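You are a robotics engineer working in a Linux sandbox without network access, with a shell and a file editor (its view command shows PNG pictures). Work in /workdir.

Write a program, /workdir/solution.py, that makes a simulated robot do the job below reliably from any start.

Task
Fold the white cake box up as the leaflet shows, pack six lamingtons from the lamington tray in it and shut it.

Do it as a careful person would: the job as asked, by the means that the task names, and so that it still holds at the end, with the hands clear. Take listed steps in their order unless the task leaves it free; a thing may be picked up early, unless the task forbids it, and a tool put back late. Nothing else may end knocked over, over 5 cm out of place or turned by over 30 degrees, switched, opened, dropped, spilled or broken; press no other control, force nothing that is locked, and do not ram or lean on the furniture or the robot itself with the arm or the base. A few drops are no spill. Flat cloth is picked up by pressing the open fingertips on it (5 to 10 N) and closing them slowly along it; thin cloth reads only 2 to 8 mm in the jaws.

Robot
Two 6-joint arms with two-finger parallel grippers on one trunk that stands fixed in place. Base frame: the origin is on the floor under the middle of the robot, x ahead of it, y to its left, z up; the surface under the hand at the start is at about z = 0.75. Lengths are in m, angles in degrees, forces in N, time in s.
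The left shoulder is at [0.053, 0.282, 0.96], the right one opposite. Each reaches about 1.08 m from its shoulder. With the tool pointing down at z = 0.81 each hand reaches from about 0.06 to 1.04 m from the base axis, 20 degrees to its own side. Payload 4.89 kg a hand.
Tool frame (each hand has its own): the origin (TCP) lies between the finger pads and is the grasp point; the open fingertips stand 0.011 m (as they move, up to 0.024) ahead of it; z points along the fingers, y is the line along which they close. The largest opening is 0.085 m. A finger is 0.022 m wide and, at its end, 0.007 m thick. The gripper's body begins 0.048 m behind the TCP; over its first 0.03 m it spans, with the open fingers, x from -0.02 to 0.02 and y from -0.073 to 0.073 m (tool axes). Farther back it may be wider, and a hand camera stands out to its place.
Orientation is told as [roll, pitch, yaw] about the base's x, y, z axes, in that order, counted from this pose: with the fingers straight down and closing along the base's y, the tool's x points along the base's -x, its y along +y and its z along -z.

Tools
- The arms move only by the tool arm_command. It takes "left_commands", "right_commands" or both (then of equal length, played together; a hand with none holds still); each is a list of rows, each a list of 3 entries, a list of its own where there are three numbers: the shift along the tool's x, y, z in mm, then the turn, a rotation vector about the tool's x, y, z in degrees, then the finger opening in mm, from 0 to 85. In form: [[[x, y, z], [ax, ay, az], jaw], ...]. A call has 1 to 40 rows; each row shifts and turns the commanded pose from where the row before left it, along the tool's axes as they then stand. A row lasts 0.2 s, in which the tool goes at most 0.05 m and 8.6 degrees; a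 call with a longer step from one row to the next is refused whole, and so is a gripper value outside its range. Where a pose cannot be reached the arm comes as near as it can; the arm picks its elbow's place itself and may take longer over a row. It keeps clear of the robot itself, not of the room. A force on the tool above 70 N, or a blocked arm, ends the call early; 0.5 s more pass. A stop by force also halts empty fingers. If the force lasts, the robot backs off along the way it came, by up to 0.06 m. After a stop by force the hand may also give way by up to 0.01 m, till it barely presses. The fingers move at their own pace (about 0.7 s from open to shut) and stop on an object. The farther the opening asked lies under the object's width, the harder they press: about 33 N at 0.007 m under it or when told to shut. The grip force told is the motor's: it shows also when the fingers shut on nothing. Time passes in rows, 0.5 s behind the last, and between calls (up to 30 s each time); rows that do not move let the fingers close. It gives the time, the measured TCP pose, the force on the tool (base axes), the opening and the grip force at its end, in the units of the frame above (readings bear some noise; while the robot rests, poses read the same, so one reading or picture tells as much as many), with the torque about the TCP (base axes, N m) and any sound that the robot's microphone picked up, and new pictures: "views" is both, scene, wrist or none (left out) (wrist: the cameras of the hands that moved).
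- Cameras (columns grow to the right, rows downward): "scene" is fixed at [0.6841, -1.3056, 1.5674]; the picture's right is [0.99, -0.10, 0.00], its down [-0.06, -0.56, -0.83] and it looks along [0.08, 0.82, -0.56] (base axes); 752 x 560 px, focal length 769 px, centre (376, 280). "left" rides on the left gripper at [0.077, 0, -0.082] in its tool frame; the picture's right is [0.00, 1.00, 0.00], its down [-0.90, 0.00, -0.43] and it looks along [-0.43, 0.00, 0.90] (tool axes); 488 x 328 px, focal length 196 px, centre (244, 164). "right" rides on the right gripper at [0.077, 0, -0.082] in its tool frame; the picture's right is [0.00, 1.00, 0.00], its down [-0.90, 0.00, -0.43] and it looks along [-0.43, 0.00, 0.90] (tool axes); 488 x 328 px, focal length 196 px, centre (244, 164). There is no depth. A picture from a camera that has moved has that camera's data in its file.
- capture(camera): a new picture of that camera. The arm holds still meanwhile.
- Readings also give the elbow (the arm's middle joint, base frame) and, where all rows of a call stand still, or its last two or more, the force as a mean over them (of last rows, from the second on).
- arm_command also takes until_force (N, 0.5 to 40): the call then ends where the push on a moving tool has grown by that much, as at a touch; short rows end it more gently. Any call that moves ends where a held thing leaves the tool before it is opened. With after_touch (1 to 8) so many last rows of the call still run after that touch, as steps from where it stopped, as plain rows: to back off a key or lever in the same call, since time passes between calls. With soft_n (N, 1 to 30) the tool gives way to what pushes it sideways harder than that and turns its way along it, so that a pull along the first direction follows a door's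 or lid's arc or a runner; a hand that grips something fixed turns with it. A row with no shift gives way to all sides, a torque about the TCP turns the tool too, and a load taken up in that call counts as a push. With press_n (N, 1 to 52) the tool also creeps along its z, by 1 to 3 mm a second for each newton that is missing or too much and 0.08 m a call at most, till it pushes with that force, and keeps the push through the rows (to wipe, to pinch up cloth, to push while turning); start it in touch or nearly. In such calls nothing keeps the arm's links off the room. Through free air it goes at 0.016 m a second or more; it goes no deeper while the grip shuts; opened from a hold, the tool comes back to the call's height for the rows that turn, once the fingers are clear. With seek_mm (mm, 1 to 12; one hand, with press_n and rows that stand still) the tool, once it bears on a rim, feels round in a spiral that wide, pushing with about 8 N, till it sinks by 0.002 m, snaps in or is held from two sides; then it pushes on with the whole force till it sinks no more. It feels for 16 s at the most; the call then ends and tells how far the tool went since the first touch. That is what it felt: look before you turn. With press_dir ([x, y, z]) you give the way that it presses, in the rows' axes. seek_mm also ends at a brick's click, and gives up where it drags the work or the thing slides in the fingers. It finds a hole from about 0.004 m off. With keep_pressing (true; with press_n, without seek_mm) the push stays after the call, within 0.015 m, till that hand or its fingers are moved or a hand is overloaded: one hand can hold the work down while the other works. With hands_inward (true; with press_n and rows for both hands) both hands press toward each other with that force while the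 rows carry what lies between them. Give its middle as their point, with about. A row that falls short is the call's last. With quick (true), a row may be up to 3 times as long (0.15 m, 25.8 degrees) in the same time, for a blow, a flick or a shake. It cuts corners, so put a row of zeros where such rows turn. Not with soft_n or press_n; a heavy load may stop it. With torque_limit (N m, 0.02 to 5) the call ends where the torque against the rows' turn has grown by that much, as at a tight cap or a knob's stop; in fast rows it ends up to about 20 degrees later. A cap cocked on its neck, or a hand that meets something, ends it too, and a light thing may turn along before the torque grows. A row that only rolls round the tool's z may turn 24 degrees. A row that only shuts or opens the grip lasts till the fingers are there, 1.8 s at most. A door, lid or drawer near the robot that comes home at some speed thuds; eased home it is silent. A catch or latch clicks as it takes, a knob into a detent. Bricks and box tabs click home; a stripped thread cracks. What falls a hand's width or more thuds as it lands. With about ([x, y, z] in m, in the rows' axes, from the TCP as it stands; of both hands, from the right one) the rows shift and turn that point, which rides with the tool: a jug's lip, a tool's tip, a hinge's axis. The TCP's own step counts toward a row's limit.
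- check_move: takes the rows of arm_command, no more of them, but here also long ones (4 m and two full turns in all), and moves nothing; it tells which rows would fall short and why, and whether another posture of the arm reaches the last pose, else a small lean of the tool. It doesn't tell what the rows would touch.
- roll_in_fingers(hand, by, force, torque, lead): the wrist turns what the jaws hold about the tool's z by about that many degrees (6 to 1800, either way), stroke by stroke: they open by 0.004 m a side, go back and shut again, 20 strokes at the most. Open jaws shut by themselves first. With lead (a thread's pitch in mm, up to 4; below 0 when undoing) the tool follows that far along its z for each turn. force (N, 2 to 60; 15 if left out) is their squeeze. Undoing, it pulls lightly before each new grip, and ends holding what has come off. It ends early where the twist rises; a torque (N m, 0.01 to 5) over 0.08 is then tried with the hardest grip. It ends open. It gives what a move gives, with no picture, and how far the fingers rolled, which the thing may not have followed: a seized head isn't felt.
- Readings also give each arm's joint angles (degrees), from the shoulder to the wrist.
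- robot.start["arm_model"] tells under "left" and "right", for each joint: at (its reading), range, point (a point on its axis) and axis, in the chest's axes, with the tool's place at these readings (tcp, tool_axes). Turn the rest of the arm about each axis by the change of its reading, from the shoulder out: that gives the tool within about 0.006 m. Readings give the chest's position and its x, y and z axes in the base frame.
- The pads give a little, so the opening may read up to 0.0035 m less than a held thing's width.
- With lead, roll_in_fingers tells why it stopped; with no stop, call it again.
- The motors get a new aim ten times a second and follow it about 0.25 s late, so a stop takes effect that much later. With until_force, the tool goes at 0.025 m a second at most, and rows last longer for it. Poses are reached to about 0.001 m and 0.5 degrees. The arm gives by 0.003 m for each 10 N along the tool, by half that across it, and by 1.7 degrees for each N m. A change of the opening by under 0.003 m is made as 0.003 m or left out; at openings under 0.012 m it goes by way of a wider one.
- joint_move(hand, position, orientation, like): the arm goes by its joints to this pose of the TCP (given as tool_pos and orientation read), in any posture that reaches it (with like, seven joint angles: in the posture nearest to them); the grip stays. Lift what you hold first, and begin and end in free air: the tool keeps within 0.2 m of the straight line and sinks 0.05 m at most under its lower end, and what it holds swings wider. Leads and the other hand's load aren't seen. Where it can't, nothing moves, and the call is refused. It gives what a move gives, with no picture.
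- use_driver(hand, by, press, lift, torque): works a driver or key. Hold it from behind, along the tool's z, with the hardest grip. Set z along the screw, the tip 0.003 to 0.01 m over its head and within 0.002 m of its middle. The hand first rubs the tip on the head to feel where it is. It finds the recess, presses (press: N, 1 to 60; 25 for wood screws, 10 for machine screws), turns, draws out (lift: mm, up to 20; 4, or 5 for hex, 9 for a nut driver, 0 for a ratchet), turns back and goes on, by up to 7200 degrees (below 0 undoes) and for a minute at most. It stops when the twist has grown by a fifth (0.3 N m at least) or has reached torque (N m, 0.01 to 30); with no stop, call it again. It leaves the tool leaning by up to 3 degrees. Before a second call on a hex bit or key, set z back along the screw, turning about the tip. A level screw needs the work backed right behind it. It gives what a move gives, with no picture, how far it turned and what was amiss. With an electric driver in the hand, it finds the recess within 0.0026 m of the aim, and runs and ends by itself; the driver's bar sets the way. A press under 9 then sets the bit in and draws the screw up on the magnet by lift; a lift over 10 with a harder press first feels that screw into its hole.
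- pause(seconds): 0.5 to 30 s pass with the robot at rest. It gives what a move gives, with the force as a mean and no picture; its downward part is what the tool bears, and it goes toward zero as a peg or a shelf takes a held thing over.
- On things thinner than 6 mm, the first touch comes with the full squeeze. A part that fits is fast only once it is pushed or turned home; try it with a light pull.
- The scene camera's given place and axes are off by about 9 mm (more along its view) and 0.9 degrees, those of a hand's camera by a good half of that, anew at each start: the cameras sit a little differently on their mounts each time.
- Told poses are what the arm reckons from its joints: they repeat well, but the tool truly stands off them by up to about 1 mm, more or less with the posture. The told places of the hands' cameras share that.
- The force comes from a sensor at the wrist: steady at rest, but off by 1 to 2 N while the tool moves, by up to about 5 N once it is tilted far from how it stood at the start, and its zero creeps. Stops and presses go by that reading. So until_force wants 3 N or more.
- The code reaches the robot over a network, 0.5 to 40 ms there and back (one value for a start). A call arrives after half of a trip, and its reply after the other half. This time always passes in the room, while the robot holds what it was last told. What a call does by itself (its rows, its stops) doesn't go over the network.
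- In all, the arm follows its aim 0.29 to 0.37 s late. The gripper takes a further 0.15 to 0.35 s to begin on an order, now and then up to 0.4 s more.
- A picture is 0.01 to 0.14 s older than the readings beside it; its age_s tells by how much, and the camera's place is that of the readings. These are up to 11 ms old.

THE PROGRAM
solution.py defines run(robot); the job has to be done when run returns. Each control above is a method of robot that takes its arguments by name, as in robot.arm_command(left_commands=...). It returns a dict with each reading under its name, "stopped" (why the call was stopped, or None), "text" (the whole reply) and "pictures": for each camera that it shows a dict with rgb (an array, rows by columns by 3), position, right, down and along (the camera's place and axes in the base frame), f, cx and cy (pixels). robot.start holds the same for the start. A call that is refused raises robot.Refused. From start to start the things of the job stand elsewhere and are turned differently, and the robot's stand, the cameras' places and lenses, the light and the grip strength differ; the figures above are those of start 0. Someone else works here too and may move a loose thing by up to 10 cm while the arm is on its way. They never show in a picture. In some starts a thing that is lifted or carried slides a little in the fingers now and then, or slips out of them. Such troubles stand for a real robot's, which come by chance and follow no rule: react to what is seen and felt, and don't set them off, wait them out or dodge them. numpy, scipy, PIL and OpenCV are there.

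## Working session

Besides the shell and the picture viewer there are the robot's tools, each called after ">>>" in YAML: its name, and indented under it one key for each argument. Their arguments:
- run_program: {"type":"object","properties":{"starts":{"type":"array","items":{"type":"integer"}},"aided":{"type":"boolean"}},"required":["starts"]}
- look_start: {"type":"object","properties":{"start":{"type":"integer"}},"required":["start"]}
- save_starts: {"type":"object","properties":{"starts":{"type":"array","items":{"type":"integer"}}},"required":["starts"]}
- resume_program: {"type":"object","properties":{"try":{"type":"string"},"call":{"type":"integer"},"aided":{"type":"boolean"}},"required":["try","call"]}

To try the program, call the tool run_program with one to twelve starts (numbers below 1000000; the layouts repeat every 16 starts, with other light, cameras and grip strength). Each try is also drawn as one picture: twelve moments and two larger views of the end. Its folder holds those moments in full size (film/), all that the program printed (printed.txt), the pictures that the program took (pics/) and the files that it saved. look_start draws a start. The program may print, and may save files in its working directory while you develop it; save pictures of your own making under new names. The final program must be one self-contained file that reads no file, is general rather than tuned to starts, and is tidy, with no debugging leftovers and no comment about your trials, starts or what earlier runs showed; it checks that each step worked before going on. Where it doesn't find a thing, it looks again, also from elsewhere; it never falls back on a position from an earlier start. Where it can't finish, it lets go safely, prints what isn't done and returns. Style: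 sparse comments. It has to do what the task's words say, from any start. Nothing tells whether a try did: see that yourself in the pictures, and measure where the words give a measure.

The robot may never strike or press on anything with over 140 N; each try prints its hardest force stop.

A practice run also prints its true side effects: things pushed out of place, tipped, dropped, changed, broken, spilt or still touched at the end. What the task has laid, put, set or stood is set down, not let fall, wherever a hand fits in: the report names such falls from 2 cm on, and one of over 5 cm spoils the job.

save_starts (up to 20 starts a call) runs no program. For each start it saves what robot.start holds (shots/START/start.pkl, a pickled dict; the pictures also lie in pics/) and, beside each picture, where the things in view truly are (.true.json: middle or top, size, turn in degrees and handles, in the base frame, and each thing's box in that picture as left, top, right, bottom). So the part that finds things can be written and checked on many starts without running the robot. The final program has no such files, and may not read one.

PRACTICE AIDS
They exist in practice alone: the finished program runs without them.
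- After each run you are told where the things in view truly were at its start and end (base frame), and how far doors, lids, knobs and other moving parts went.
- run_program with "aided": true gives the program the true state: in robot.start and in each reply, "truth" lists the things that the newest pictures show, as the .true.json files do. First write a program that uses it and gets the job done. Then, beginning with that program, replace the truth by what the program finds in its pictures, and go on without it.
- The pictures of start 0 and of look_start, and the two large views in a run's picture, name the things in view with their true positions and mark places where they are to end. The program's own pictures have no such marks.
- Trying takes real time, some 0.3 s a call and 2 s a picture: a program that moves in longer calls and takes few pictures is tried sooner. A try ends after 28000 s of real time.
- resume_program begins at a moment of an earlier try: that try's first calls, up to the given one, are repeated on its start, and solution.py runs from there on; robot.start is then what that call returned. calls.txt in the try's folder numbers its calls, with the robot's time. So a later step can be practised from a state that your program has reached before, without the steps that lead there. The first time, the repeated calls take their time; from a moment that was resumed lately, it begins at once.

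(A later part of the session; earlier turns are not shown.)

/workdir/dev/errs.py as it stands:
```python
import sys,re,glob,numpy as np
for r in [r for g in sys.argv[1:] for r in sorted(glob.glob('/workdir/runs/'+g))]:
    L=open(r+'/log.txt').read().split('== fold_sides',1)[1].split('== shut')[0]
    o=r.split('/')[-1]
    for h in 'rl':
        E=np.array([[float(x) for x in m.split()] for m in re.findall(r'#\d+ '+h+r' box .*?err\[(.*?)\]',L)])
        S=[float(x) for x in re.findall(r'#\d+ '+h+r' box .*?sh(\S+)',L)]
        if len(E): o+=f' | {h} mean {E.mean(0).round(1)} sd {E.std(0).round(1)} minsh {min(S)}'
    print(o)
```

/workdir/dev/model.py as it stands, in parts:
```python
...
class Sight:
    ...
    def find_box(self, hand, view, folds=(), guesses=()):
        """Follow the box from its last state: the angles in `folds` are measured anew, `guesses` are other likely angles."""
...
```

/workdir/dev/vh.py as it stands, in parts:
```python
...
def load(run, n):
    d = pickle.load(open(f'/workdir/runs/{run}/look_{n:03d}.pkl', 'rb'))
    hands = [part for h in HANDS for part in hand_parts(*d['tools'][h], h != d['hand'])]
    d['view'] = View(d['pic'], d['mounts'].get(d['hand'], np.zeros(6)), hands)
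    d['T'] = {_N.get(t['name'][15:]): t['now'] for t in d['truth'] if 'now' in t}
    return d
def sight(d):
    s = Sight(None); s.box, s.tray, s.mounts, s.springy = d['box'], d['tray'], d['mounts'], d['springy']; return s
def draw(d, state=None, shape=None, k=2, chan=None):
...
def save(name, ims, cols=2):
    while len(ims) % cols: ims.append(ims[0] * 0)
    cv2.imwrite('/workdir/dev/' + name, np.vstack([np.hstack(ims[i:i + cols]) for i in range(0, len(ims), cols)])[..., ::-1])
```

>>> run_program:
  starts: [29,30,31,21,28,25,17,18]
  aided: true

```text
start 29: the program ran to its end; ended at 724 s after 355 calls; force stops 0; side effects: none; picture: runs/057_start29/film.png
truly, at the start (base frame, m): white cake box middle [0.707, -0.164, 0.751], turned -173.0 degrees; lamington middle [0.832, 0.226, 0.769], turned 67.0 degrees; white cake box inside top [0.708, -0.165, 0.753], turned -173.0 degrees; lamington middle [0.687, 0.274, 0.769], turned 69.0 degrees; lamington middle [0.76, 0.25, 0.769], turned 76.0 degrees; lamington middle [0.663, 0.202, 0.769], turned 78.0 degrees; lamington middle [0.808, 0.154, 0.769], turned 75.0 degrees; lamington middle [0.735, 0.178, 0.769], turned 70.0 degrees; white cake box right front ear middle [0.573, -0.079, 0.751], turned to -0.0 degrees (shut 90.0, open 0.0); white cake box right side middle [0.584, -0.178, 0.751], turned to 0.0 degrees (shut 90.0, open 0.0); white cake box front wall middle [0.696, -0.063, 0.751], turned to -0.0 degrees (shut 90.0, open 0.0); white cake box wall top middle [0.692, -0.032, 0.751], turned to -0.0 degrees (shut 90.0, open 0.0); white cake box right back ear middle [0.596, -0.277, 0.751], turned to 0.0 degrees (shut 90.0, open 0.0); white cake box inner wall middle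 [0.689, -0.002, 0.751], turned to -0.0 degrees (shut 90.0, open 0.0); white cake box back wall middle [0.719, -0.265, 0.751], turned to -0.0 degrees (shut 90.0, open 0.0); white cake box right lid wing middle [0.619, -0.377, 0.751], turned to 0.0 degrees (shut 90.0, open 0.0)
truly, at the end (base frame, m): white cake box middle [0.707, -0.083, 0.751], turned -180.0 degrees; lamington middle [0.764, -0.12, 0.768], turned 91.0 degrees; white cake box inside top [0.707, -0.085, 0.753], turned -180.0 degrees; lamington middle [0.707, -0.117, 0.768], turned 1.0 degrees; lamington middle [0.649, -0.119, 0.768], turned 91.0 degrees; lamington middle [0.764, -0.066, 0.768], turned 1.0 degrees; lamington middle [0.707, -0.067, 0.768], turned 91.0 degrees; lamington middle [0.648, -0.067, 0.768], turned 0.0 degrees; lamington tray middle [0.748, 0.214, 0.756], turned 72.0 degrees; white cake box wall top middle [0.706, -0.012, 0.807], turned to 85.6 degrees (shut 90.0, open 0.0); white cake box front wall middle [0.706, -0.009, 0.779], turned to 89.5 degrees (shut 90.0, open 0.0); white cake box inner wall middle [0.706, -0.016, 0.78], turned to 93.6 degrees (shut 90.0, open 0.0); white cake box lid flap middle [0.706, -0.02, 0.779], turned to 87.3 degrees (shut 90.0, open 0.0); white cake box right side middle [0.61, -0.084, 0.779], turned to 89.6 degrees (shut 90.0, open 0.0); white cake box right back ear middle [0.64, -0.155, 0.779], turned to 89.6 degrees (shut 90.0, open 0.0); white cake box right lid wing middle [0.616, -0.087, 0.783], turned to 94.4 degrees (shut 90.0, open 0.0)
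truly, parts that move: white cake box right front ear turns from 90 (shut) to 0 (open) degrees: -0 at the start, -0 to 148.6 on the way, 89.6 at the end; white cake box right side turns from 90 (shut) to 0 (open) degrees: 0 at the start, 0 to 133.6 on the way, 89.6 at the end; white cake box front wall turns from 90 (shut) to 0 (open) degrees: -0 at the start, -0.8 to 90.5 on the way, 89.5 at the end; white cake box wall top turns from 90 (shut) to 0 (open) degrees: -0 at the start, -0 to 97 on the way, 85.6 at the end; white cake box right back ear turns from 90 (shut) to 0 (open) degrees: 0 at the start, 0 to 151.8 on the way, 89.6 at the end; white cake box inner wall turns from 90 (shut) to 0 (open) degrees: -0 at the start, -0 to 109.5 on the way, 93.6 at the end; white cake box back wall turns from 90 (shut) to 0 (open) degrees: -0 at the start, -0 to 90.4 on the way, 89.1 at the end; white cake box right lid wing turns from 90 (shut) to 0 (open) degrees: 0 at the start, 0 to 161.4 on the way, 94.4 at the end
724s The box is folded, packed and shut.

start 30: the program ran to its end; ended at 319 s after 145 calls; force stops 0; side effects: none; picture: runs/057_start30/film.png
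truly, at the start (base frame, m): white cake box middle [0.845, -0.093, 0.751], turned 159.0 degrees; lamington middle [0.838, 0.22, 0.769], turned -150.0 degrees; white cake box inside top [0.845, -0.094, 0.753], turned 159.0 degrees; lamington middle [0.776, 0.358, 0.769], turned -153.0 degrees; lamington middle [0.738, 0.258, 0.769], turned -152.0 degrees; lamington middle [0.769, 0.189, 0.769], turned -159.0 degrees; lamington middle [0.707, 0.327, 0.769], turned -161.0 degrees; lamington middle [0.807, 0.289, 0.769], turned -158.0 degrees; white cake box right back ear middle [0.694, -0.142, 0.751], turned to 0.0 degrees (shut 90.0, open 0.0); white cake box right side middle [0.729, -0.049, 0.751], turned to 0.0 degrees (shut 90.0, open 0.0); white cake box right lid wing middle [0.668, -0.241, 0.751], turned to 0.0 degrees (shut 90.0, open 0.0); white cake box right front ear middle [0.765, 0.045, 0.751], turned to -0.0 degrees (shut 90.0, open 0.0); white cake box back wall middle [0.809, -0.188, 0.751], turned to -0.0 degrees (shut 90.0, open 0.0); lamington tray middle [0.772, 0.273, 0.756], turned -156.0 degrees; white cake box lid middle [0.775, -0.278, 0.751], turned to 0.0 degrees (shut 90.0, open 0.0); white cake box front wall middle [0.881, 0.002, 0.751], turned to -0.0 degrees (shut 90.0, open 0.0)
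truly, at the end (base frame, m): white cake box middle [0.721, -0.196, 0.752], turned 180.0 degrees; lamington middle [0.838, 0.22, 0.769], turned -150.0 degrees; white cake box inside top [0.721, -0.198, 0.753], turned 180.0 degrees; lamington middle [0.776, 0.358, 0.769], turned -153.0 degrees; lamington middle [0.738, 0.258, 0.769], turned -152.0 degrees; lamington middle [0.769, 0.189, 0.769], turned -159.0 degrees; lamington middle [0.707, 0.327, 0.769], turned -161.0 degrees; lamington middle [0.807, 0.289, 0.769], turned -158.0 degrees; white cake box right lid wing middle [0.607, -0.397, 0.752], turned to 0.0 degrees (shut 90.0, open 0.0); white cake box lid flap middle [0.719, -0.487, 0.751], turned to 0.0 degrees (shut 90.0, open 0.0); white cake box lid middle [0.72, -0.395, 0.751], turned to -0.0 degrees (shut 90.0, open 0.0); lamington tray middle [0.772, 0.273, 0.756], turned -156.0 degrees; white cake box right back ear middle [0.642, -0.266, 0.788], turned to 91.6 degrees (shut 90.0, open 0.0); white cake box back wall middle [0.721, -0.298, 0.752], turned to -0.0 degrees (shut 90.0, open 0.0); white cake box left lid wing middle [0.832, -0.399, 0.752], turned to 0.0 degrees (shut 90.0, open 0.0); white cake box left back ear middle [0.799, -0.27, 0.787], turned to 86.7 degrees (shut 90.0, open 0.0)
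truly, parts that move: white cake box right back ear turns from 90 (shut) to 0 (open) degrees: 0 at the start, -3 to 154.7 on the way, 91.6 at the end; white cake box right side turns from 90 (shut) to 0 (open) degrees: 0 at the start, 0 to 136 on the way, 69.3 at the end; white cake box right lid wing turns from 90 (shut) to 0 (open) degrees: 0 at the start, 0 to 0 on the way, 0 at the end; white cake box right front ear turns from 90 (shut) to 0 (open) degrees: -0 at the start, -3 to -0 on the way, -1.1 at the end; white cake box back wall turns from 90 (shut) to 0 (open) degrees: -0 at the start, -0 to -0 on the way, -0 at the end; white cake box lid turns from 90 (shut) to 0 (open) degrees: 0 at the start, 0 to 0 on the way, -0 at the end; white cake box front wall turns from 90 (shut) to 0 (open) degrees: -0 at the start, -0 to -0 on the way, 0 at the end; white cake box lid flap turns from 90 (shut) to 0 (open) degrees: 0 at the start, 0 to 0 on the way, 0 at the end
209s folding the back ears: an ear did not stay folded
246s folding the back ears: an ear did not stay folded
283s folding the back ears: an ear did not stay folded
319s folding the back ears: an ear did not stay folded
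319s Not done: folding the back ears, folding the front ears, raising the front wall, locking the front wall, folding the lid flaps, raising the back wall, packing, shutting the lid, putting the tray back

start 31: the program ran to its end; ended at 790 s after 383 calls; force stops 0; side effects: none; picture: runs/057_start31/film.png
truly, at the start (base frame, m): white cake box middle [0.81, -0.177, 0.751], turned -166.0 degrees; lamington middle [0.674, 0.285, 0.769], turned 42.0 degrees; white cake box inside top [0.811, -0.178, 0.753], turned -166.0 degrees; lamington middle [0.719, 0.223, 0.769], turned 34.0 degrees; lamington middle [0.763, 0.161, 0.769], turned 39.0 degrees; lamington middle [0.78, 0.267, 0.769], turned 40.0 degrees; lamington middle [0.825, 0.206, 0.769], turned 31.0 degrees; lamington middle [0.736, 0.329, 0.769], turned 33.0 degrees; white cake box right front ear middle [0.666, -0.109, 0.751], turned to -0.0 degrees (shut 90.0, open 0.0); white cake box right side middle [0.69, -0.206, 0.751], turned to 0.0 degrees (shut 90.0, open 0.0); white cake box wall top middle [0.779, -0.048, 0.751], turned to -0.0 degrees (shut 90.0, open 0.0); white cake box front wall middle [0.786, -0.078, 0.751], turned to -0.0 degrees (shut 90.0, open 0.0); white cake box inner wall middle [0.772, -0.018, 0.751], turned to -0.0 degrees (shut 90.0, open 0.0); white cake box right back ear middle [0.714, -0.303, 0.751], turned to 0.0 degrees (shut 90.0, open 0.0); lamington tray middle [0.75, 0.245, 0.756], turned 36.0 degrees; white cake box back wall middle [0.834, -0.276, 0.751], turned to -0.0 degrees (shut 90.0, open 0.0)
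truly, at the end (base frame, m): white cake box middle [0.706, -0.084, 0.751], turned -179.0 degrees; lamington middle [0.763, -0.117, 0.768], turned 2.0 degrees; white cake box inside top [0.706, -0.086, 0.753], turned -179.0 degrees; lamington middle [0.706, -0.116, 0.768], turned 1.0 degrees; lamington middle [0.648, -0.118, 0.768], turned 1.0 degrees; lamington middle [0.761, -0.067, 0.768], turned 1.0 degrees; lamington middle [0.706, -0.068, 0.768], turned 2.0 degrees; lamington middle [0.647, -0.067, 0.768], turned 1.0 degrees; lamington tray middle [0.75, 0.245, 0.756], turned 36.0 degrees; white cake box wall top middle [0.705, -0.013, 0.807], turned to 86.7 degrees (shut 90.0, open 0.0); white cake box front wall middle [0.705, -0.01, 0.779], turned to 89.5 degrees (shut 90.0, open 0.0); white cake box lid flap middle [0.705, -0.02, 0.784], turned to 90.3 degrees (shut 90.0, open 0.0); white cake box inner wall middle [0.705, -0.017, 0.78], turned to 92.5 degrees (shut 90.0, open 0.0); white cake box right lid wing middle [0.616, -0.087, 0.786], turned to 94.6 degrees (shut 90.0, open 0.0); white cake box right back ear middle [0.639, -0.156, 0.779], turned to 89.6 degrees (shut 90.0, open 0.0); white cake box lid middle [0.706, -0.089, 0.807], turned to 89.8 degrees (shut 90.0, open 0.0)
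truly, parts that move: white cake box right front ear turns from 90 (shut) to 0 (open) degrees: -0 at the start, -0 to 149.1 on the way, 89.6 at the end; white cake box right side turns from 90 (shut) to 0 (open) degrees: 0 at the start, 0 to 134.1 on the way, 89.4 at the end; white cake box wall top turns from 90 (shut) to 0 (open) degrees: -0 at the start, -0 to 97.3 on the way, 86.7 at the end; white cake box front wall turns from 90 (shut) to 0 (open) degrees: -0 at the start, -0.8 to 90.5 on the way, 89.5 at the end; white cake box inner wall turns from 90 (shut) to 0 (open) degrees: -0 at the start, -0 to 109.3 on the way, 92.5 at the end; white cake box right back ear turns from 90 (shut) to 0 (open) degrees: 0 at the start, 0 to 152.7 on the way, 89.6 at the end; white cake box back wall turns from 90 (shut) to 0 (open) degrees: -0 at the start, -0.2 to 90.4 on the way, 90.3 at the end; white cake box right lid wing turns from 90 (shut) to 0 (open) degrees: 0 at the start, 0 to 161.7 on the way, 94.6 at the end
790s The box is folded, packed and shut.

start 21: the program ran to its end; ended at 828 s after 394 calls; force stops 0; side effects: none; picture: runs/057_start21/film.png
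truly, at the start (base frame, m): white cake box middle [0.722, -0.334, 0.751], turned 176.0 degrees; lamington middle [0.72, 0.104, 0.769], turned 132.0 degrees; white cake box inside top [0.721, -0.336, 0.753], turned 176.0 degrees; lamington middle [0.78, 0.151, 0.769], turned 123.0 degrees; lamington middle [0.706, -0.003, 0.769], turned 134.0 degrees; lamington middle [0.826, 0.09, 0.769], turned 131.0 degrees; lamington middle [0.66, 0.058, 0.769], turned 125.0 degrees; lamington middle [0.766, 0.044, 0.769], turned 126.0 degrees; white cake box right side middle [0.598, -0.326, 0.751], turned to 0.0 degrees (shut 90.0, open 0.0); white cake box right front ear middle [0.604, -0.226, 0.751], turned to -0.0 degrees (shut 90.0, open 0.0); white cake box right back ear middle [0.591, -0.426, 0.751], turned to 0.0 degrees (shut 90.0, open 0.0); lamington tray middle [0.743, 0.074, 0.756], turned 128.0 degrees; white cake box front wall middle [0.728, -0.232, 0.751], turned to -0.0 degrees (shut 90.0, open 0.0); white cake box back wall middle [0.715, -0.435, 0.751], turned to -0.0 degrees (shut 90.0, open 0.0); white cake box wall top middle [0.73, -0.202, 0.751], turned to -0.0 degrees (shut 90.0, open 0.0); white cake box inner wall middle [0.732, -0.171, 0.751], turned to -0.0 degrees (shut 90.0, open 0.0)
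truly, at the end (base frame, m): white cake box middle [0.71, -0.18, 0.751], turned -179.0 degrees; white cake box right back ear middle [0.644, -0.252, 0.779], turned to 89.5 degrees (shut 90.0, open 0.0); lamington tray middle [0.743, 0.076, 0.756], turned 128.0 degrees; white cake box back wall middle [0.711, -0.256, 0.779], turned to 87.7 degrees (shut 90.0, open 0.0); white cake box lid middle [0.71, -0.188, 0.807], turned to 92.0 degrees (shut 90.0, open 0.0); white cake box right lid wing middle [0.62, -0.185, 0.786], turned to 94.7 degrees (shut 90.0, open 0.0); white cake box right side middle [0.614, -0.182, 0.779], turned to 89.6 degrees (shut 90.0, open 0.0); white cake box wall top middle [0.709, -0.109, 0.807], turned to 85.9 degrees (shut 90.0, open 0.0); white cake box left side middle [0.807, -0.179, 0.779], turned to 89.2 degrees (shut 90.0, open 0.0); white cake box front wall middle [0.709, -0.106, 0.779], turned to 89.5 degrees (shut 90.0, open 0.0); white cake box inner wall middle [0.709, -0.113, 0.78], turned to 93.4 degrees (shut 90.0, open 0.0); white cake box lid flap middle [0.709, -0.118, 0.784], turned to 87.8 degrees (shut 90.0, open 0.0)
truly, parts that move: white cake box right side turns from 90 (shut) to 0 (open) degrees: 0 at the start, 0 to 134.3 on the way, 89.6 at the end; white cake box right front ear turns from 90 (shut) to 0 (open) degrees: -0 at the start, -0.3 to 148.8 on the way, 89.6 at the end; white cake box right back ear turns from 90 (shut) to 0 (open) degrees: 0 at the start, -0.3 to 151.7 on the way, 89.5 at the end; white cake box front wall turns from 90 (shut) to 0 (open) degrees: -0 at the start, -1.1 to 90.5 on the way, 89.5 at the end; white cake box back wall turns from 90 (shut) to 0 (open) degrees: -0 at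 the start, -0.1 to 90.4 on the way, 87.7 at the end; white cake box wall top turns from 90 (shut) to 0 (open) degrees: -0 at the start, -0 to 97.3 on the way, 85.9 at the end; white cake box inner wall turns from 90 (shut) to 0 (open) degrees: -0 at the start, -0 to 109.5 on the way, 93.4 at the end; white cake box right lid wing turns from 90 (shut) to 0 (open) degrees: 0 at the start, 0 to 162.1 on the way, 94.7 at the end
828s The box is folded, packed and shut.

start 28: the program ran to its end; ended at 782 s after 382 calls; force stops 0; side effects: none; picture: runs/057_start28/film.png
truly, at the start (base frame, m): white cake box middle [0.832, -0.184, 0.751], turned -167.0 degrees; lamington middle [0.851, 0.137, 0.769], turned 103.0 degrees; white cake box inside top [0.832, -0.186, 0.753], turned -167.0 degrees; lamington middle [0.776, 0.124, 0.769], turned 98.0 degrees; lamington middle [0.688, 0.187, 0.769], turned 97.0 degrees; lamington middle [0.763, 0.199, 0.769], turned 104.0 degrees; lamington middle [0.838, 0.212, 0.769], turned 95.0 degrees; lamington middle [0.701, 0.112, 0.769], turned 106.0 degrees; lamington tray middle [0.77, 0.162, 0.756], turned 100.0 degrees; white cake box right side middle [0.711, -0.213, 0.751], turned to 0.0 degrees (shut 90.0, open 0.0); white cake box right back ear middle [0.734, -0.31, 0.751], turned to 0.0 degrees (shut 90.0, open 0.0); white cake box right front ear middle [0.688, -0.116, 0.751], turned to -0.0 degrees (shut 90.0, open 0.0); white cake box right lid wing middle [0.768, -0.407, 0.751], turned to 0.0 degrees (shut 90.0, open 0.0); white cake box back wall middle [0.855, -0.283, 0.751], turned to -0.0 degrees (shut 90.0, open 0.0); white cake box front wall middle [0.808, -0.085, 0.751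], turned to -0.0 degrees (shut 90.0, open 0.0); white cake box wall top middle [0.801, -0.055, 0.751], turned to -0.0 degrees (shut 90.0, open 0.0)
truly, at the end (base frame, m): white cake box middle [0.71, -0.083, 0.751], turned -180.0 degrees; lamington middle [0.767, -0.114, 0.768], turned 90.0 degrees; white cake box inside top [0.71, -0.085, 0.753], turned -180.0 degrees; lamington middle [0.71, -0.115, 0.768], turned 89.0 degrees; lamington middle [0.653, -0.114, 0.768], turned 91.0 degrees; lamington middle [0.768, -0.065, 0.768], turned 89.0 degrees; lamington middle [0.711, -0.063, 0.768], turned 90.0 degrees; lamington middle [0.654, -0.065, 0.768], turned 90.0 degrees; lamington tray middle [0.77, 0.162, 0.756], turned 100.0 degrees; white cake box wall top middle [0.71, -0.012, 0.807], turned to 87.2 degrees (shut 90.0, open 0.0); white cake box front wall middle [0.71, -0.009, 0.779], turned to 89.5 degrees (shut 90.0, open 0.0); white cake box inner wall middle [0.71, -0.016, 0.78], turned to 92.1 degrees (shut 90.0, open 0.0); white cake box lid flap middle [0.71, -0.019, 0.784], turned to 89.6 degrees (shut 90.0, open 0.0); white cake box right lid wing middle [0.621, -0.085, 0.786], turned to 97.6 degrees (shut 90.0, open 0.0); white cake box right side middle [0.614, -0.083, 0.779], turned to 89.8 degrees (shut 90.0, open 0.0); white cake box lid middle [0.71, -0.088, 0.807], turned to 90.5 degrees (shut 90.0, open 0.0)
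truly, parts that move: white cake box right side turns from 90 (shut) to 0 (open) degrees: 0 at the start, -0.2 to 135.8 on the way, 89.8 at the end; white cake box right back ear turns from 90 (shut) to 0 (open) degrees: 0 at the start, -2.7 to 153.6 on the way, 87 at the end; white cake box right front ear turns from 90 (shut) to 0 (open) degrees: -0 at the start, -2.7 to 149.5 on the way, 89.6 at the end; white cake box right lid wing turns from 90 (shut) to 0 (open) degrees: 0 at the start, 0 to 166.5 on the way, 97.6 at the end; white cake box back wall turns from 90 (shut) to 0 (open) degrees: -0 at the start, -0.2 to 90.4 on the way, 89.8 at the end; white cake box front wall turns from 90 (shut) to 0 (open) degrees: -0 at the start, -0.7 to 90.5 on the way, 89.5 at the end; white cake box wall top turns from 90 (shut) to 0 (open) degrees: -0 at the start, -0 to 97.4 on the way, 87.2 at the end; white cake box lid turns from 90 (shut) to 0 (open) degrees: 0 at the start, -1 to 90.5 on the way, 90.5 at the end
782s The box is folded, packed and shut.

start 25: the program ran to its end; ended at 825 s after 408 calls; force stops 0; side effects: none; picture: runs/057_start25/film.png
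truly, at the start (base frame, m): white cake box middle [0.819, -0.327, 0.751], turned 164.0 degrees; lamington middle [0.818, 0.094, 0.769], turned -101.0 degrees; white cake box inside top [0.818, -0.329, 0.753], turned 164.0 degrees; lamington middle [0.881, 0.007, 0.769], turned -102.0 degrees; lamington middle [0.731, 0.03, 0.769], turned -104.0 degrees; lamington middle [0.743, 0.105, 0.769], turned -96.0 degrees; lamington middle [0.806, 0.019, 0.769], turned -95.0 degrees; lamington middle [0.893, 0.082, 0.769], turned -93.0 degrees; white cake box right side middle [0.7, -0.292, 0.751], turned to 0.0 degrees (shut 90.0, open 0.0); white cake box right back ear middle [0.672, -0.388, 0.751], turned to 0.0 degrees (shut 90.0, open 0.0); white cake box right front ear middle [0.728, -0.196, 0.751], turned to -0.0 degrees (shut 90.0, open 0.0); white cake box right lid wing middle [0.654, -0.488, 0.751], turned to 0.0 degrees (shut 90.0, open 0.0); white cake box back wall middle [0.79, -0.425, 0.751], turned to -0.0 degrees (shut 90.0, open 0.0); lamington tray middle [0.812, 0.056, 0.756], turned -99.0 degrees; white cake box front wall middle [0.848, -0.229, 0.751], turned to -0.0 degrees (shut 90.0, open 0.0); white cake box lid middle [0.763, -0.517, 0.751], turned to 0.0 degrees (shut 90.0, open 0.0)
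truly, at the end (base frame, m): white cake box back wall middle [0.709, -0.23, 0.779], turned to 88.2 degrees (shut 90.0, open 0.0); lamington tray middle [0.818, 0.057, 0.756], turned -99.0 degrees; white cake box lid middle [0.708, -0.161, 0.807], turned to 91.4 degrees (shut 90.0, open 0.0); white cake box right lid wing middle [0.619, -0.158, 0.786], turned to 96.1 degrees (shut 90.0, open 0.0); white cake box wall top middle [0.708, -0.084, 0.807], turned to 87.2 degrees (shut 90.0, open 0.0); white cake box right side middle [0.612, -0.155, 0.779], turned to 89.6 degrees (shut 90.0, open 0.0); white cake box front wall middle [0.708, -0.08, 0.779], turned to 89.5 degrees (shut 90.0, open 0.0); white cake box inner wall middle [0.708, -0.087, 0.78], turned to 92.0 degrees (shut 90.0, open 0.0); white cake box lid flap middle [0.708, -0.092, 0.784], turned to 88.4 degrees (shut 90.0, open 0.0); white cake box left side middle [0.805, -0.154, 0.779], turned to 89.2 degrees (shut 90.0, open 0.0)
truly, parts that move: white cake box right side turns from 90 (shut) to 0 (open) degrees: 0 at the start, 0 to 134.1 on the way, 89.6 at the end; white cake box right back ear turns from 90 (shut) to 0 (open) degrees: 0 at the start, 0 to 154.3 on the way, 89.5 at the end; white cake box right front ear turns from 90 (shut) to 0 (open) degrees: -0 at the start, -0 to 149.1 on the way, 89.6 at the end; white cake box right lid wing turns from 90 (shut) to 0 (open) degrees: 0 at the start, 0 to 164.3 on the way, 96.1 at the end; white cake box back wall turns from 90 (shut) to 0 (open) degrees: -0 at the start, -0.3 to 90.4 on the way, 88.2 at the end; white cake box front wall turns from 90 (shut) to 0 (open) degrees: -0 at the start, -0.8 to 90.5 on the way, 89.5 at the end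; white cake box lid turns from 90 (shut) to 0 (open) degrees: 0 at the start, -0.9 to 91.4 on the way, 91.4 at the end; white cake box lid flap turns from 90 (shut) to 0 (open) degrees: 0 at the start, 0 to 112.5 on the way, 88.4 at the end
825s The box is folded, packed and shut.

start 17: the program ran to its end; ended at 810 s after 393 calls; force stops 0; side effects: none; picture: runs/057_start17/film.png
truly, at the start (base frame, m): white cake box middle [0.702, -0.242, 0.751], turned 151.0 degrees; lamington middle [0.732, 0.129, 0.769], turned -86.0 degrees; white cake box inside top [0.701, -0.243, 0.753], turned 151.0 degrees; lamington middle [0.808, 0.205, 0.769], turned -84.0 degrees; lamington middle [0.656, 0.206, 0.769], turned -87.0 degrees; lamington middle [0.808, 0.129, 0.769], turned -93.0 degrees; lamington middle [0.656, 0.13, 0.769], turned -95.0 degrees; lamington middle [0.732, 0.205, 0.769], turned -92.0 degrees; white cake box back wall middle [0.653, -0.33, 0.751], turned to -0.0 degrees (shut 90.0, open 0.0); white cake box left back ear middle [0.761, -0.39, 0.751], turned to 0.0 degrees (shut 90.0, open 0.0); white cake box lid middle [0.605, -0.415, 0.751], turned to -0.0 degrees (shut 90.0, open 0.0); white cake box left side middle [0.811, -0.302, 0.751], turned to -0.0 degrees (shut 90.0, open 0.0); white cake box right back ear middle [0.545, -0.268, 0.751], turned to 0.0 degrees (shut 90.0, open 0.0); white cake box left lid wing middle [0.702, -0.473, 0.751], turned to 0.0 degrees (shut 90.0, open 0.0); white cake box right side middle [0.594, -0.181, 0.751], turned to -0.0 degrees (shut 90.0, open 0.0); white cake box front wall middle [0.752, -0.153, 0.751], turned to -0.0 degrees (shut 90.0, open 0.0)
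truly, at the end (base frame, m): white cake box middle [0.708, -0.083, 0.751], turned -180.0 degrees; lamington middle [0.766, -0.12, 0.768], turned -89.0 degrees; white cake box inside top [0.708, -0.085, 0.753], turned -180.0 degrees; lamington middle [0.709, -0.12, 0.768], turned -89.0 degrees; lamington middle [0.651, -0.12, 0.768], turned -89.0 degrees; lamington middle [0.765, -0.067, 0.768], turned -90.0 degrees; lamington middle [0.709, -0.066, 0.768], turned -89.0 degrees; lamington middle [0.65, -0.068, 0.768], turned -89.0 degrees; lamington tray middle [0.732, 0.167, 0.756], turned -90.0 degrees; white cake box wall top middle [0.708, -0.012, 0.807], turned to 86.0 degrees (shut 90.0, open 0.0); white cake box front wall middle [0.708, -0.009, 0.779], turned to 89.5 degrees (shut 90.0, open 0.0); white cake box lid flap middle [0.708, -0.02, 0.783], turned to 90.1 degrees (shut 90.0, open 0.0); white cake box right lid wing middle [0.618, -0.086, 0.786], turned to 94.6 degrees (shut 90.0, open 0.0); white cake box lid middle [0.708, -0.088, 0.806], turned to 90.0 degrees (shut 90.0, open 0.0); white cake box right side middle [0.612, -0.084, 0.779], turned to 89.3 degrees (shut 90.0, open 0.0); white cake box right back ear middle [0.641, -0.155, 0.779], turned to 89.6 degrees (shut 90.0, open 0.0)
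truly, parts that move: white cake box back wall turns from 90 (shut) to 0 (open) degrees: -0 at the start, -0.4 to 90.4 on the way, 90.1 at the end; white cake box left back ear turns from 90 (shut) to 0 (open) degrees: 0 at the start, -1.6 to 150.8 on the way, 89.6 at the end; white cake box lid turns from 90 (shut) to 0 (open) degrees: -0 at the start, -1.2 to 90 on the way, 90 at the end; white cake box left side turns from 90 (shut) to 0 (open) degrees: -0 at the start, -0 to 135.2 on the way, 89.1 at the end; white cake box right back ear turns from 90 (shut) to 0 (open) degrees: 0 at the start, -0.7 to 154.5 on the way, 89.6 at the end; white cake box left lid wing turns from 90 (shut) to 0 (open) degrees: 0 at the start, 0 to 161.9 on the way, 94.7 at the end; white cake box right side turns from 90 (shut) to 0 (open) degrees: -0 at the start, -0 to 134.6 on the way, 89.3 at the end; white cake box front wall turns from 90 (shut) to 0 (open) degrees: -0 at the start, -0.8 to 90.5 on the way, 89.5 at the end
810s The box is folded, packed and shut.

start 18: the program ran to its end; ended at 782 s after 376 calls; force stops 0; side effects: none; picture: runs/057_start18/film.png
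truly, at the start (base frame, m): white cake box middle [0.761, -0.157, 0.751], turned 157.0 degrees; lamington middle [0.832, 0.275, 0.769], turned -28.0 degrees; white cake box inside top [0.76, -0.159, 0.753], turned 157.0 degrees; lamington middle [0.769, 0.137, 0.769], turned -30.0 degrees; lamington middle [0.7, 0.169, 0.769], turned -22.0 degrees; lamington middle [0.8, 0.206, 0.769], turned -21.0 degrees; lamington middle [0.731, 0.238, 0.769], turned -27.0 degrees; lamington middle [0.763, 0.307, 0.769], turned -19.0 degrees; white cake box right back ear middle [0.607, -0.2, 0.751], turned to 0.0 degrees (shut 90.0, open 0.0); white cake box right lid wing middle [0.577, -0.298, 0.751], turned to 0.0 degrees (shut 90.0, open 0.0); white cake box right side middle [0.647, -0.108, 0.751], turned to 0.0 degrees (shut 90.0, open 0.0); white cake box back wall middle [0.72, -0.251, 0.751], turned to -0.0 degrees (shut 90.0, open 0.0); white cake box right front ear middle [0.686, -0.016, 0.751], turned to -0.0 degrees (shut 90.0, open 0.0); white cake box lid middle [0.682, -0.34, 0.751], turned to 0.0 degrees (shut 90.0, open 0.0); lamington tray middle [0.766, 0.222, 0.756], turned -25.0 degrees; white cake box lid flap middle [0.646, -0.424, 0.751], turned to 0.0 degrees (shut 90.0, open 0.0)
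truly, at the end (base frame, m): white cake box middle [0.709, -0.085, 0.751], turned -180.0 degrees; lamington middle [0.766, -0.117, 0.768], turned -91.0 degrees; white cake box inside top [0.709, -0.086, 0.753], turned -180.0 degrees; lamington middle [0.71, -0.117, 0.768], turned -90.0 degrees; lamington middle [0.652, -0.116, 0.768], turned -91.0 degrees; lamington middle [0.766, -0.066, 0.768], turned -90.0 degrees; lamington middle [0.709, -0.066, 0.768], turned -91.0 degrees; lamington middle [0.651, -0.065, 0.768], turned -90.0 degrees; lamington tray middle [0.766, 0.222, 0.756], turned -25.0 degrees; white cake box wall top middle [0.709, -0.014, 0.807], turned to 86.6 degrees (shut 90.0, open 0.0); white cake box front wall middle [0.709, -0.01, 0.779], turned to 89.5 degrees (shut 90.0, open 0.0); white cake box inner wall middle [0.709, -0.018, 0.78], turned to 92.6 degrees (shut 90.0, open 0.0); white cake box lid flap middle [0.709, -0.021, 0.783], turned to 90.1 degrees (shut 90.0, open 0.0); white cake box right lid wing middle [0.619, -0.086, 0.786], turned to 94.6 degrees (shut 90.0, open 0.0); white cake box right back ear middle [0.642, -0.156, 0.779], turned to 89.6 degrees (shut 90.0, open 0.0); white cake box lid middle [0.709, -0.09, 0.806], turned to 90.0 degrees (shut 90.0, open 0.0)
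truly, parts that move: white cake box right back ear turns from 90 (shut) to 0 (open) degrees: 0 at the start, -0.3 to 152.1 on the way, 89.6 at the end; white cake box right lid wing turns from 90 (shut) to 0 (open) degrees: 0 at the start, 0 to 161.7 on the way, 94.6 at the end; white cake box right side turns from 90 (shut) to 0 (open) degrees: 0 at the start, 0 to 134.3 on the way, 89.5 at the end; white cake box back wall turns from 90 (shut) to 0 (open) degrees: -0 at the start, -0.2 to 90.4 on the way, 90.1 at the end; white cake box right front ear turns from 90 (shut) to 0 (open) degrees: -0 at the start, -0.3 to 150.3 on the way, 89.6 at the end; white cake box lid turns from 90 (shut) to 0 (open) degrees: 0 at the start, -0.9 to 90 on the way, 90 at the end; white cake box lid flap turns from 90 (shut) to 0 (open) degrees: 0 at the start, 0 to 112.6 on the way, 90.1 at the end; white cake box left lid wing turns from 90 (shut) to 0 (open) degrees: 0 at the start, 0 to 162.4 on the way, 95 at the end
782s The box is folded, packed and shut.
```

```bash
cd /workdir; sed -n '/== fold_sides/,$p' runs/057_start30/log.txt | cut -c1-130 | head -24; python3 dev/errs.py '057*' | cut -c1-150; grep -h "NONE\|LOST\|False" runs/057*/log.txt runs/054*/log.txt | cut -c1-120; grep -h "pick" runs/057*/log.txt runs/054*/log.txt | awk '{print $(NF-1)}' | sort -n | tr '\n' ' '
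```

```text
== fold_sides
76s #16 r box 718 -197 88.7 sh0.76 err[-0.9 -1.4 -0.3] s-=2 s+=2/0
88s #17 r box 718 -197 88.8 sh0.91 err[-0.5 -0.6 -0.2]
  97s feel_table -0.2
  127s feel_table -2.6
150s #18 r box 721 -198 89.1 sh0.81 err[-1.  -0.9  0.1] s-=78/79 s+=79/80
== fold_back_ears
158s #19 r box 719 -197 89.3 sh0.81 err[-0.6 -0.9  0.3] e--=-3/-1 e+-=-1/-1 s-=80/79 s+=80/80
167s #20 r box 719 -197 89.4 sh0.81 err[-0.9 -0.6  0.4] s-=80/79 s+=80/80
203s #21 r box 719 -197 89.5 sh0.80 err[-0.7 -1.1  0.5] e--=84 e+-=75/88 s-=72/71 s+=72/71
folding the back ears: an ear did not stay folded
== fold_back_ears
211s #22 r box 720 -197 89.5 sh0.76 err[-0.5 -0.6  0.5] e--=84/87 e+-=74/88 s-=72/71 s+=71/71
220s #23 r box 719 -197 89.6 sh0.78 err[-1.  -0.7  0.6] s-=72/71 s+=72/71
240s #24 r box 719 -196 89.6 sh0.80 err[-1.5 -0.4  0.6] e--=84 e+-=75/90 s-=72/71 s+=71/70
folding the back ears: an ear did not stay folded
== fold_back_ears
249s #25 r box 720 -196 89.6 sh0.77 err[-0.3 -0.4  0.6] e--=84/87 e+-=75/90 s-=73/71 s+=71/70
257s #26 r box 719 -196 89.6 sh0.79 err[-0.7 -0.3  0.6] s-=72/71 s+=71/70
277s #27 r box 719 -197 89.8 sh0.81 err[-1.6 -0.8  0.8] e--=84 e+-=2/92 s-=72/71 s+=71/70
folding the back ears: an ear did not stay folded
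== fold_back_ears
285s #28 r box 720 -197 89.6 sh0.80 err[-0.6 -0.9  0.6] e--=84/87 e+-=3/92 s-=72/71 s+=70/70
294s #29 r box 720 -197 89.7 sh0.82 err[-1.3 -1.   0.7] s-=71/71 s+=71/70
057_start17 | r mean [-0.8 -0.9  0.1] sd [0.6 0.6 0.2] minsh 0.67 | l mean [-0.9 -0.8  0.2] sd [1.  1.9 0.5] minsh 0.59
057_start18 | r mean [-0.3 -1.7  0.2] sd [0.6 0.5 0.2] minsh 0.67 | l mean [-0.6 -1.1  0.1] sd [1.2 1.  0.3] minsh 0.7
057_start21 | r mean [0.7 0.  0.2] sd [0.9 0.7 0.3] minsh 0.61 | l mean [-0.7  0.5  0.5] sd [0.6 0.8 0.4] minsh 0.67
057_start25 | r mean [-0.1  0.1 -0. ] sd [0.9 0.8 0.3] minsh 0.69 | l mean [0.1 1.2 0.1] sd [0.5 1.2 0.1] minsh 0.73
057_start28 | r mean [ 0.5 -0.6  0.1] sd [0.7 0.9 0.3] minsh 0.68 | l mean [ 0.6  0.6 -0.1] sd [0.6 0.9 0.2] minsh 0.76
057_start29 | r mean [ 0.2 -0.7  0.1] sd [0.7 0.6 0.3] minsh 0.59 | l mean [-0.9 -0.6  0. ] sd [0.9 1.8 0.4] minsh 0.62
057_start30 | r mean [-0.9 -0.7  0.4] sd [0.4 0.3 0.3] minsh 0.76
057_start31 | r mean [-0.8 -1.   0.3] sd [0.7 0.7 0.3] minsh 0.67 | l mean [-0.6 -0.7  0.2] sd [0.7 0.9 0.5] minsh 0.66
  682s pick #62 [806.3 205.2 754. ] 90 j60 -> NONE
  733s pick #68 [843.2 397.2 754. ] 80 j60 -> NONE
-> -> 0.6 0.7 0.8 1.2 1.3 1.3 1.3 1.4 1.4 1.5 1.5 1.5 1.5 1.5 1.6 1.7 1.7 1.8 1.8 1.8 1.8 1.8 1.8 1.8 1.8 1.9 1.9 1.9 1.9 1.9 2.0 2.0 2.0 2.0 2.1 2.1 2.1 2.2 2.2 2.2 2.2 2.2 2.2 2.2 2.3 2.3 2.3 2.3 2.3 2.3 2.4 2.4 2.4 2.4 2.5 2.5 2.5 2.5 2.5 2.5 2.5 2.5 2.5 2.5 2.6 2.6 2.6 2.7 2.7 2.7 2.7 2.8 2.8 2.8 2.9 2.9 2.9 3.4 
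```

```bash
cd /workdir && cat > dev/t10.py <<'E'
exec(open('/workdir/dev/vh.py').read())
ims=[]
E=[('ear',-1,-1),('ear',1,-1)]
for run,n in (('057_start30',21),('057_start30',27)):
    d=load(run,n); s=sight(d); s.find_box(d['hand'],d['view'],folds=E)
    ims.append(draw(d,s.box,k=3)[100:800,400:1200]); 
    ims.append(draw(d,s.box|{E[1]:d['T'][E[1]]},k=3,chan='pale')[100:800,400:1200])
save('o.png',ims)
E
python3 dev/t10.py; grep -h "e[-+][-+]=[5-9]" runs/054*/log.txt runs/057*/log.txt | grep -o "e[-+][-+]=[0-9/]*" | sort | tr '\n' ' '
```

```text
e++= e++=79/81 e++=79/81 e++=80/80 e++=80/80 e++=80/80 e++=80/80 e++=80/81 e++=80/81 e++=81/81 e++=81/81 e++=81/81 e++=81/82 e++=83/83 e+-=2/92 e+-=2/92 e+-=3/92 e+-=74/88 e+-=75/88 e+-=75/90 e+-=75/90 e+-=87/86 e+-=88 e+-=88/86 e+-=88/87 e+-=88/87 e+-=89/87 e+-=89/87 e+-=89/88 e+-=89/88 e+-=89/88 e+-=90/88 e+-=90/88 e+-=90/88 e-+=58/ e-+=79/80 e-+=79/80 e-+=79/80 e-+=79/81 e-+=79/81 e-+=80/80 e-+=80/80 e-+=80/81 e-+=80/82 e-+=81/80 e-+=82/82 e-+=82/83 e-+=84/83 e--=84 e--=84 e--=84 e--=84 e--=84/87 e--=84/87 e--=84/87 e--=85 e--=85 e--=85/86 e--=86 e--=86 e--=86 e--=86 e--=86 e--=86 e--=86 e--=87 e--=87/87 e--=88 
```

View /workdir/dev/o.png

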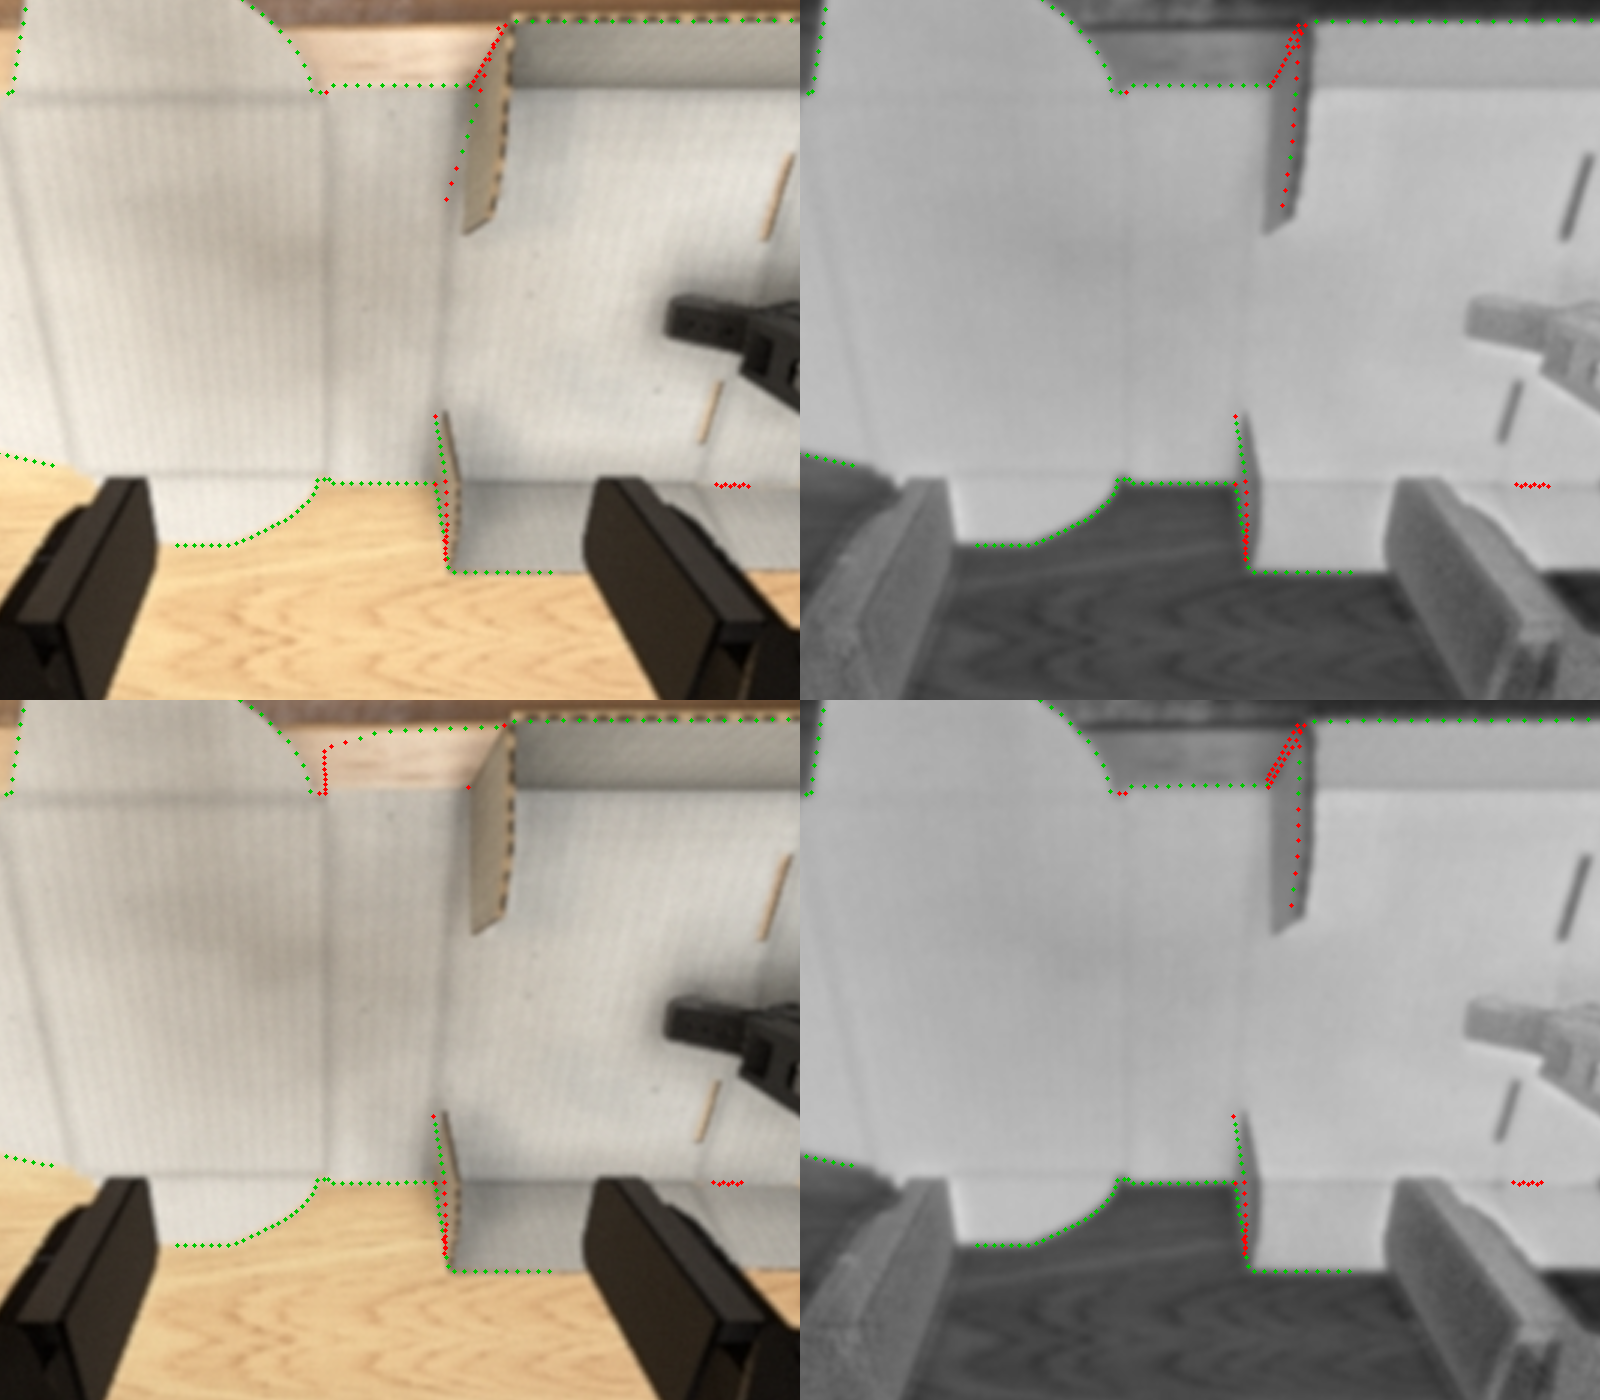

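```bash
cd /workdir && grep -l "NONE" runs/057*/log.txt runs/054*/log.txt; grep -h -B2 -A3 NONE runs/057*/log.txt runs/054*/log.txt | cut -c1-120; awk '$2>672 && $2<684' runs/057_start17/calls.txt | cut -c1-50; awk '$2>723 && $2<735' runs/054_start8/calls.txt | cut -c1-50
```

```text
runs/057_start17/log.txt
runs/054_start8/log.txt
  672s set_down True z15.7
674s #59 l box 708 -87 90.5 sh0.62 err[-1.3 -2.5  0.5] back=22 lid=4
  682s pick #62 [806.3 205.2 754. ] 90 j60 -> NONE
685s #63 l box 708 -87 90.5 sh0.60 err[-1.3 -2.4  0.5] back=22 lid=5
  698s pick #65 [770.6 117.9 754. ] 95 j60 -> [1.5 0.  0. ] 0 grip 2.5 j36.1
700s #66 r box 708 -86 90.3 sh0.83 err[-0.7 -0.8  0.3] back=22 lid=3
--
  724s set_down True z16.4
726s #66 l box 707 -86 91.2 sh0.72 err[-1.  -0.1  0.2] back=24 lid=2
  733s pick #68 [843.2 397.2 754. ] 80 j60 -> NONE
737s #69 l box 707 -86 91.2 sh0.72 err[-1.1 -0.1  0.2] back=23 lid=2
  750s pick #71 [759.4 368.5 754. ] 80 j60 -> [0.  1.5 0. ] 6 grip 2.5 j37.2
755s #72 r box 707 -85 91.2 sh0.81 err[-1.   0.8  0.2] back=23 lid=3
323 673.6 s arm_command
324 673.6 s capture
325 677.1 s arm_command
326 677.2 s capture
327 680.6 s arm_command
328 680.6 s capture
329 682.0 s arm_command
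330 682.0 s capture
349 723.9 s arm_command
350 726.1 s arm_command
351 726.1 s capture
352 729.6 s arm_command
353 729.6 s capture
354 733.2 s arm_command
355 733.2 s capture
```

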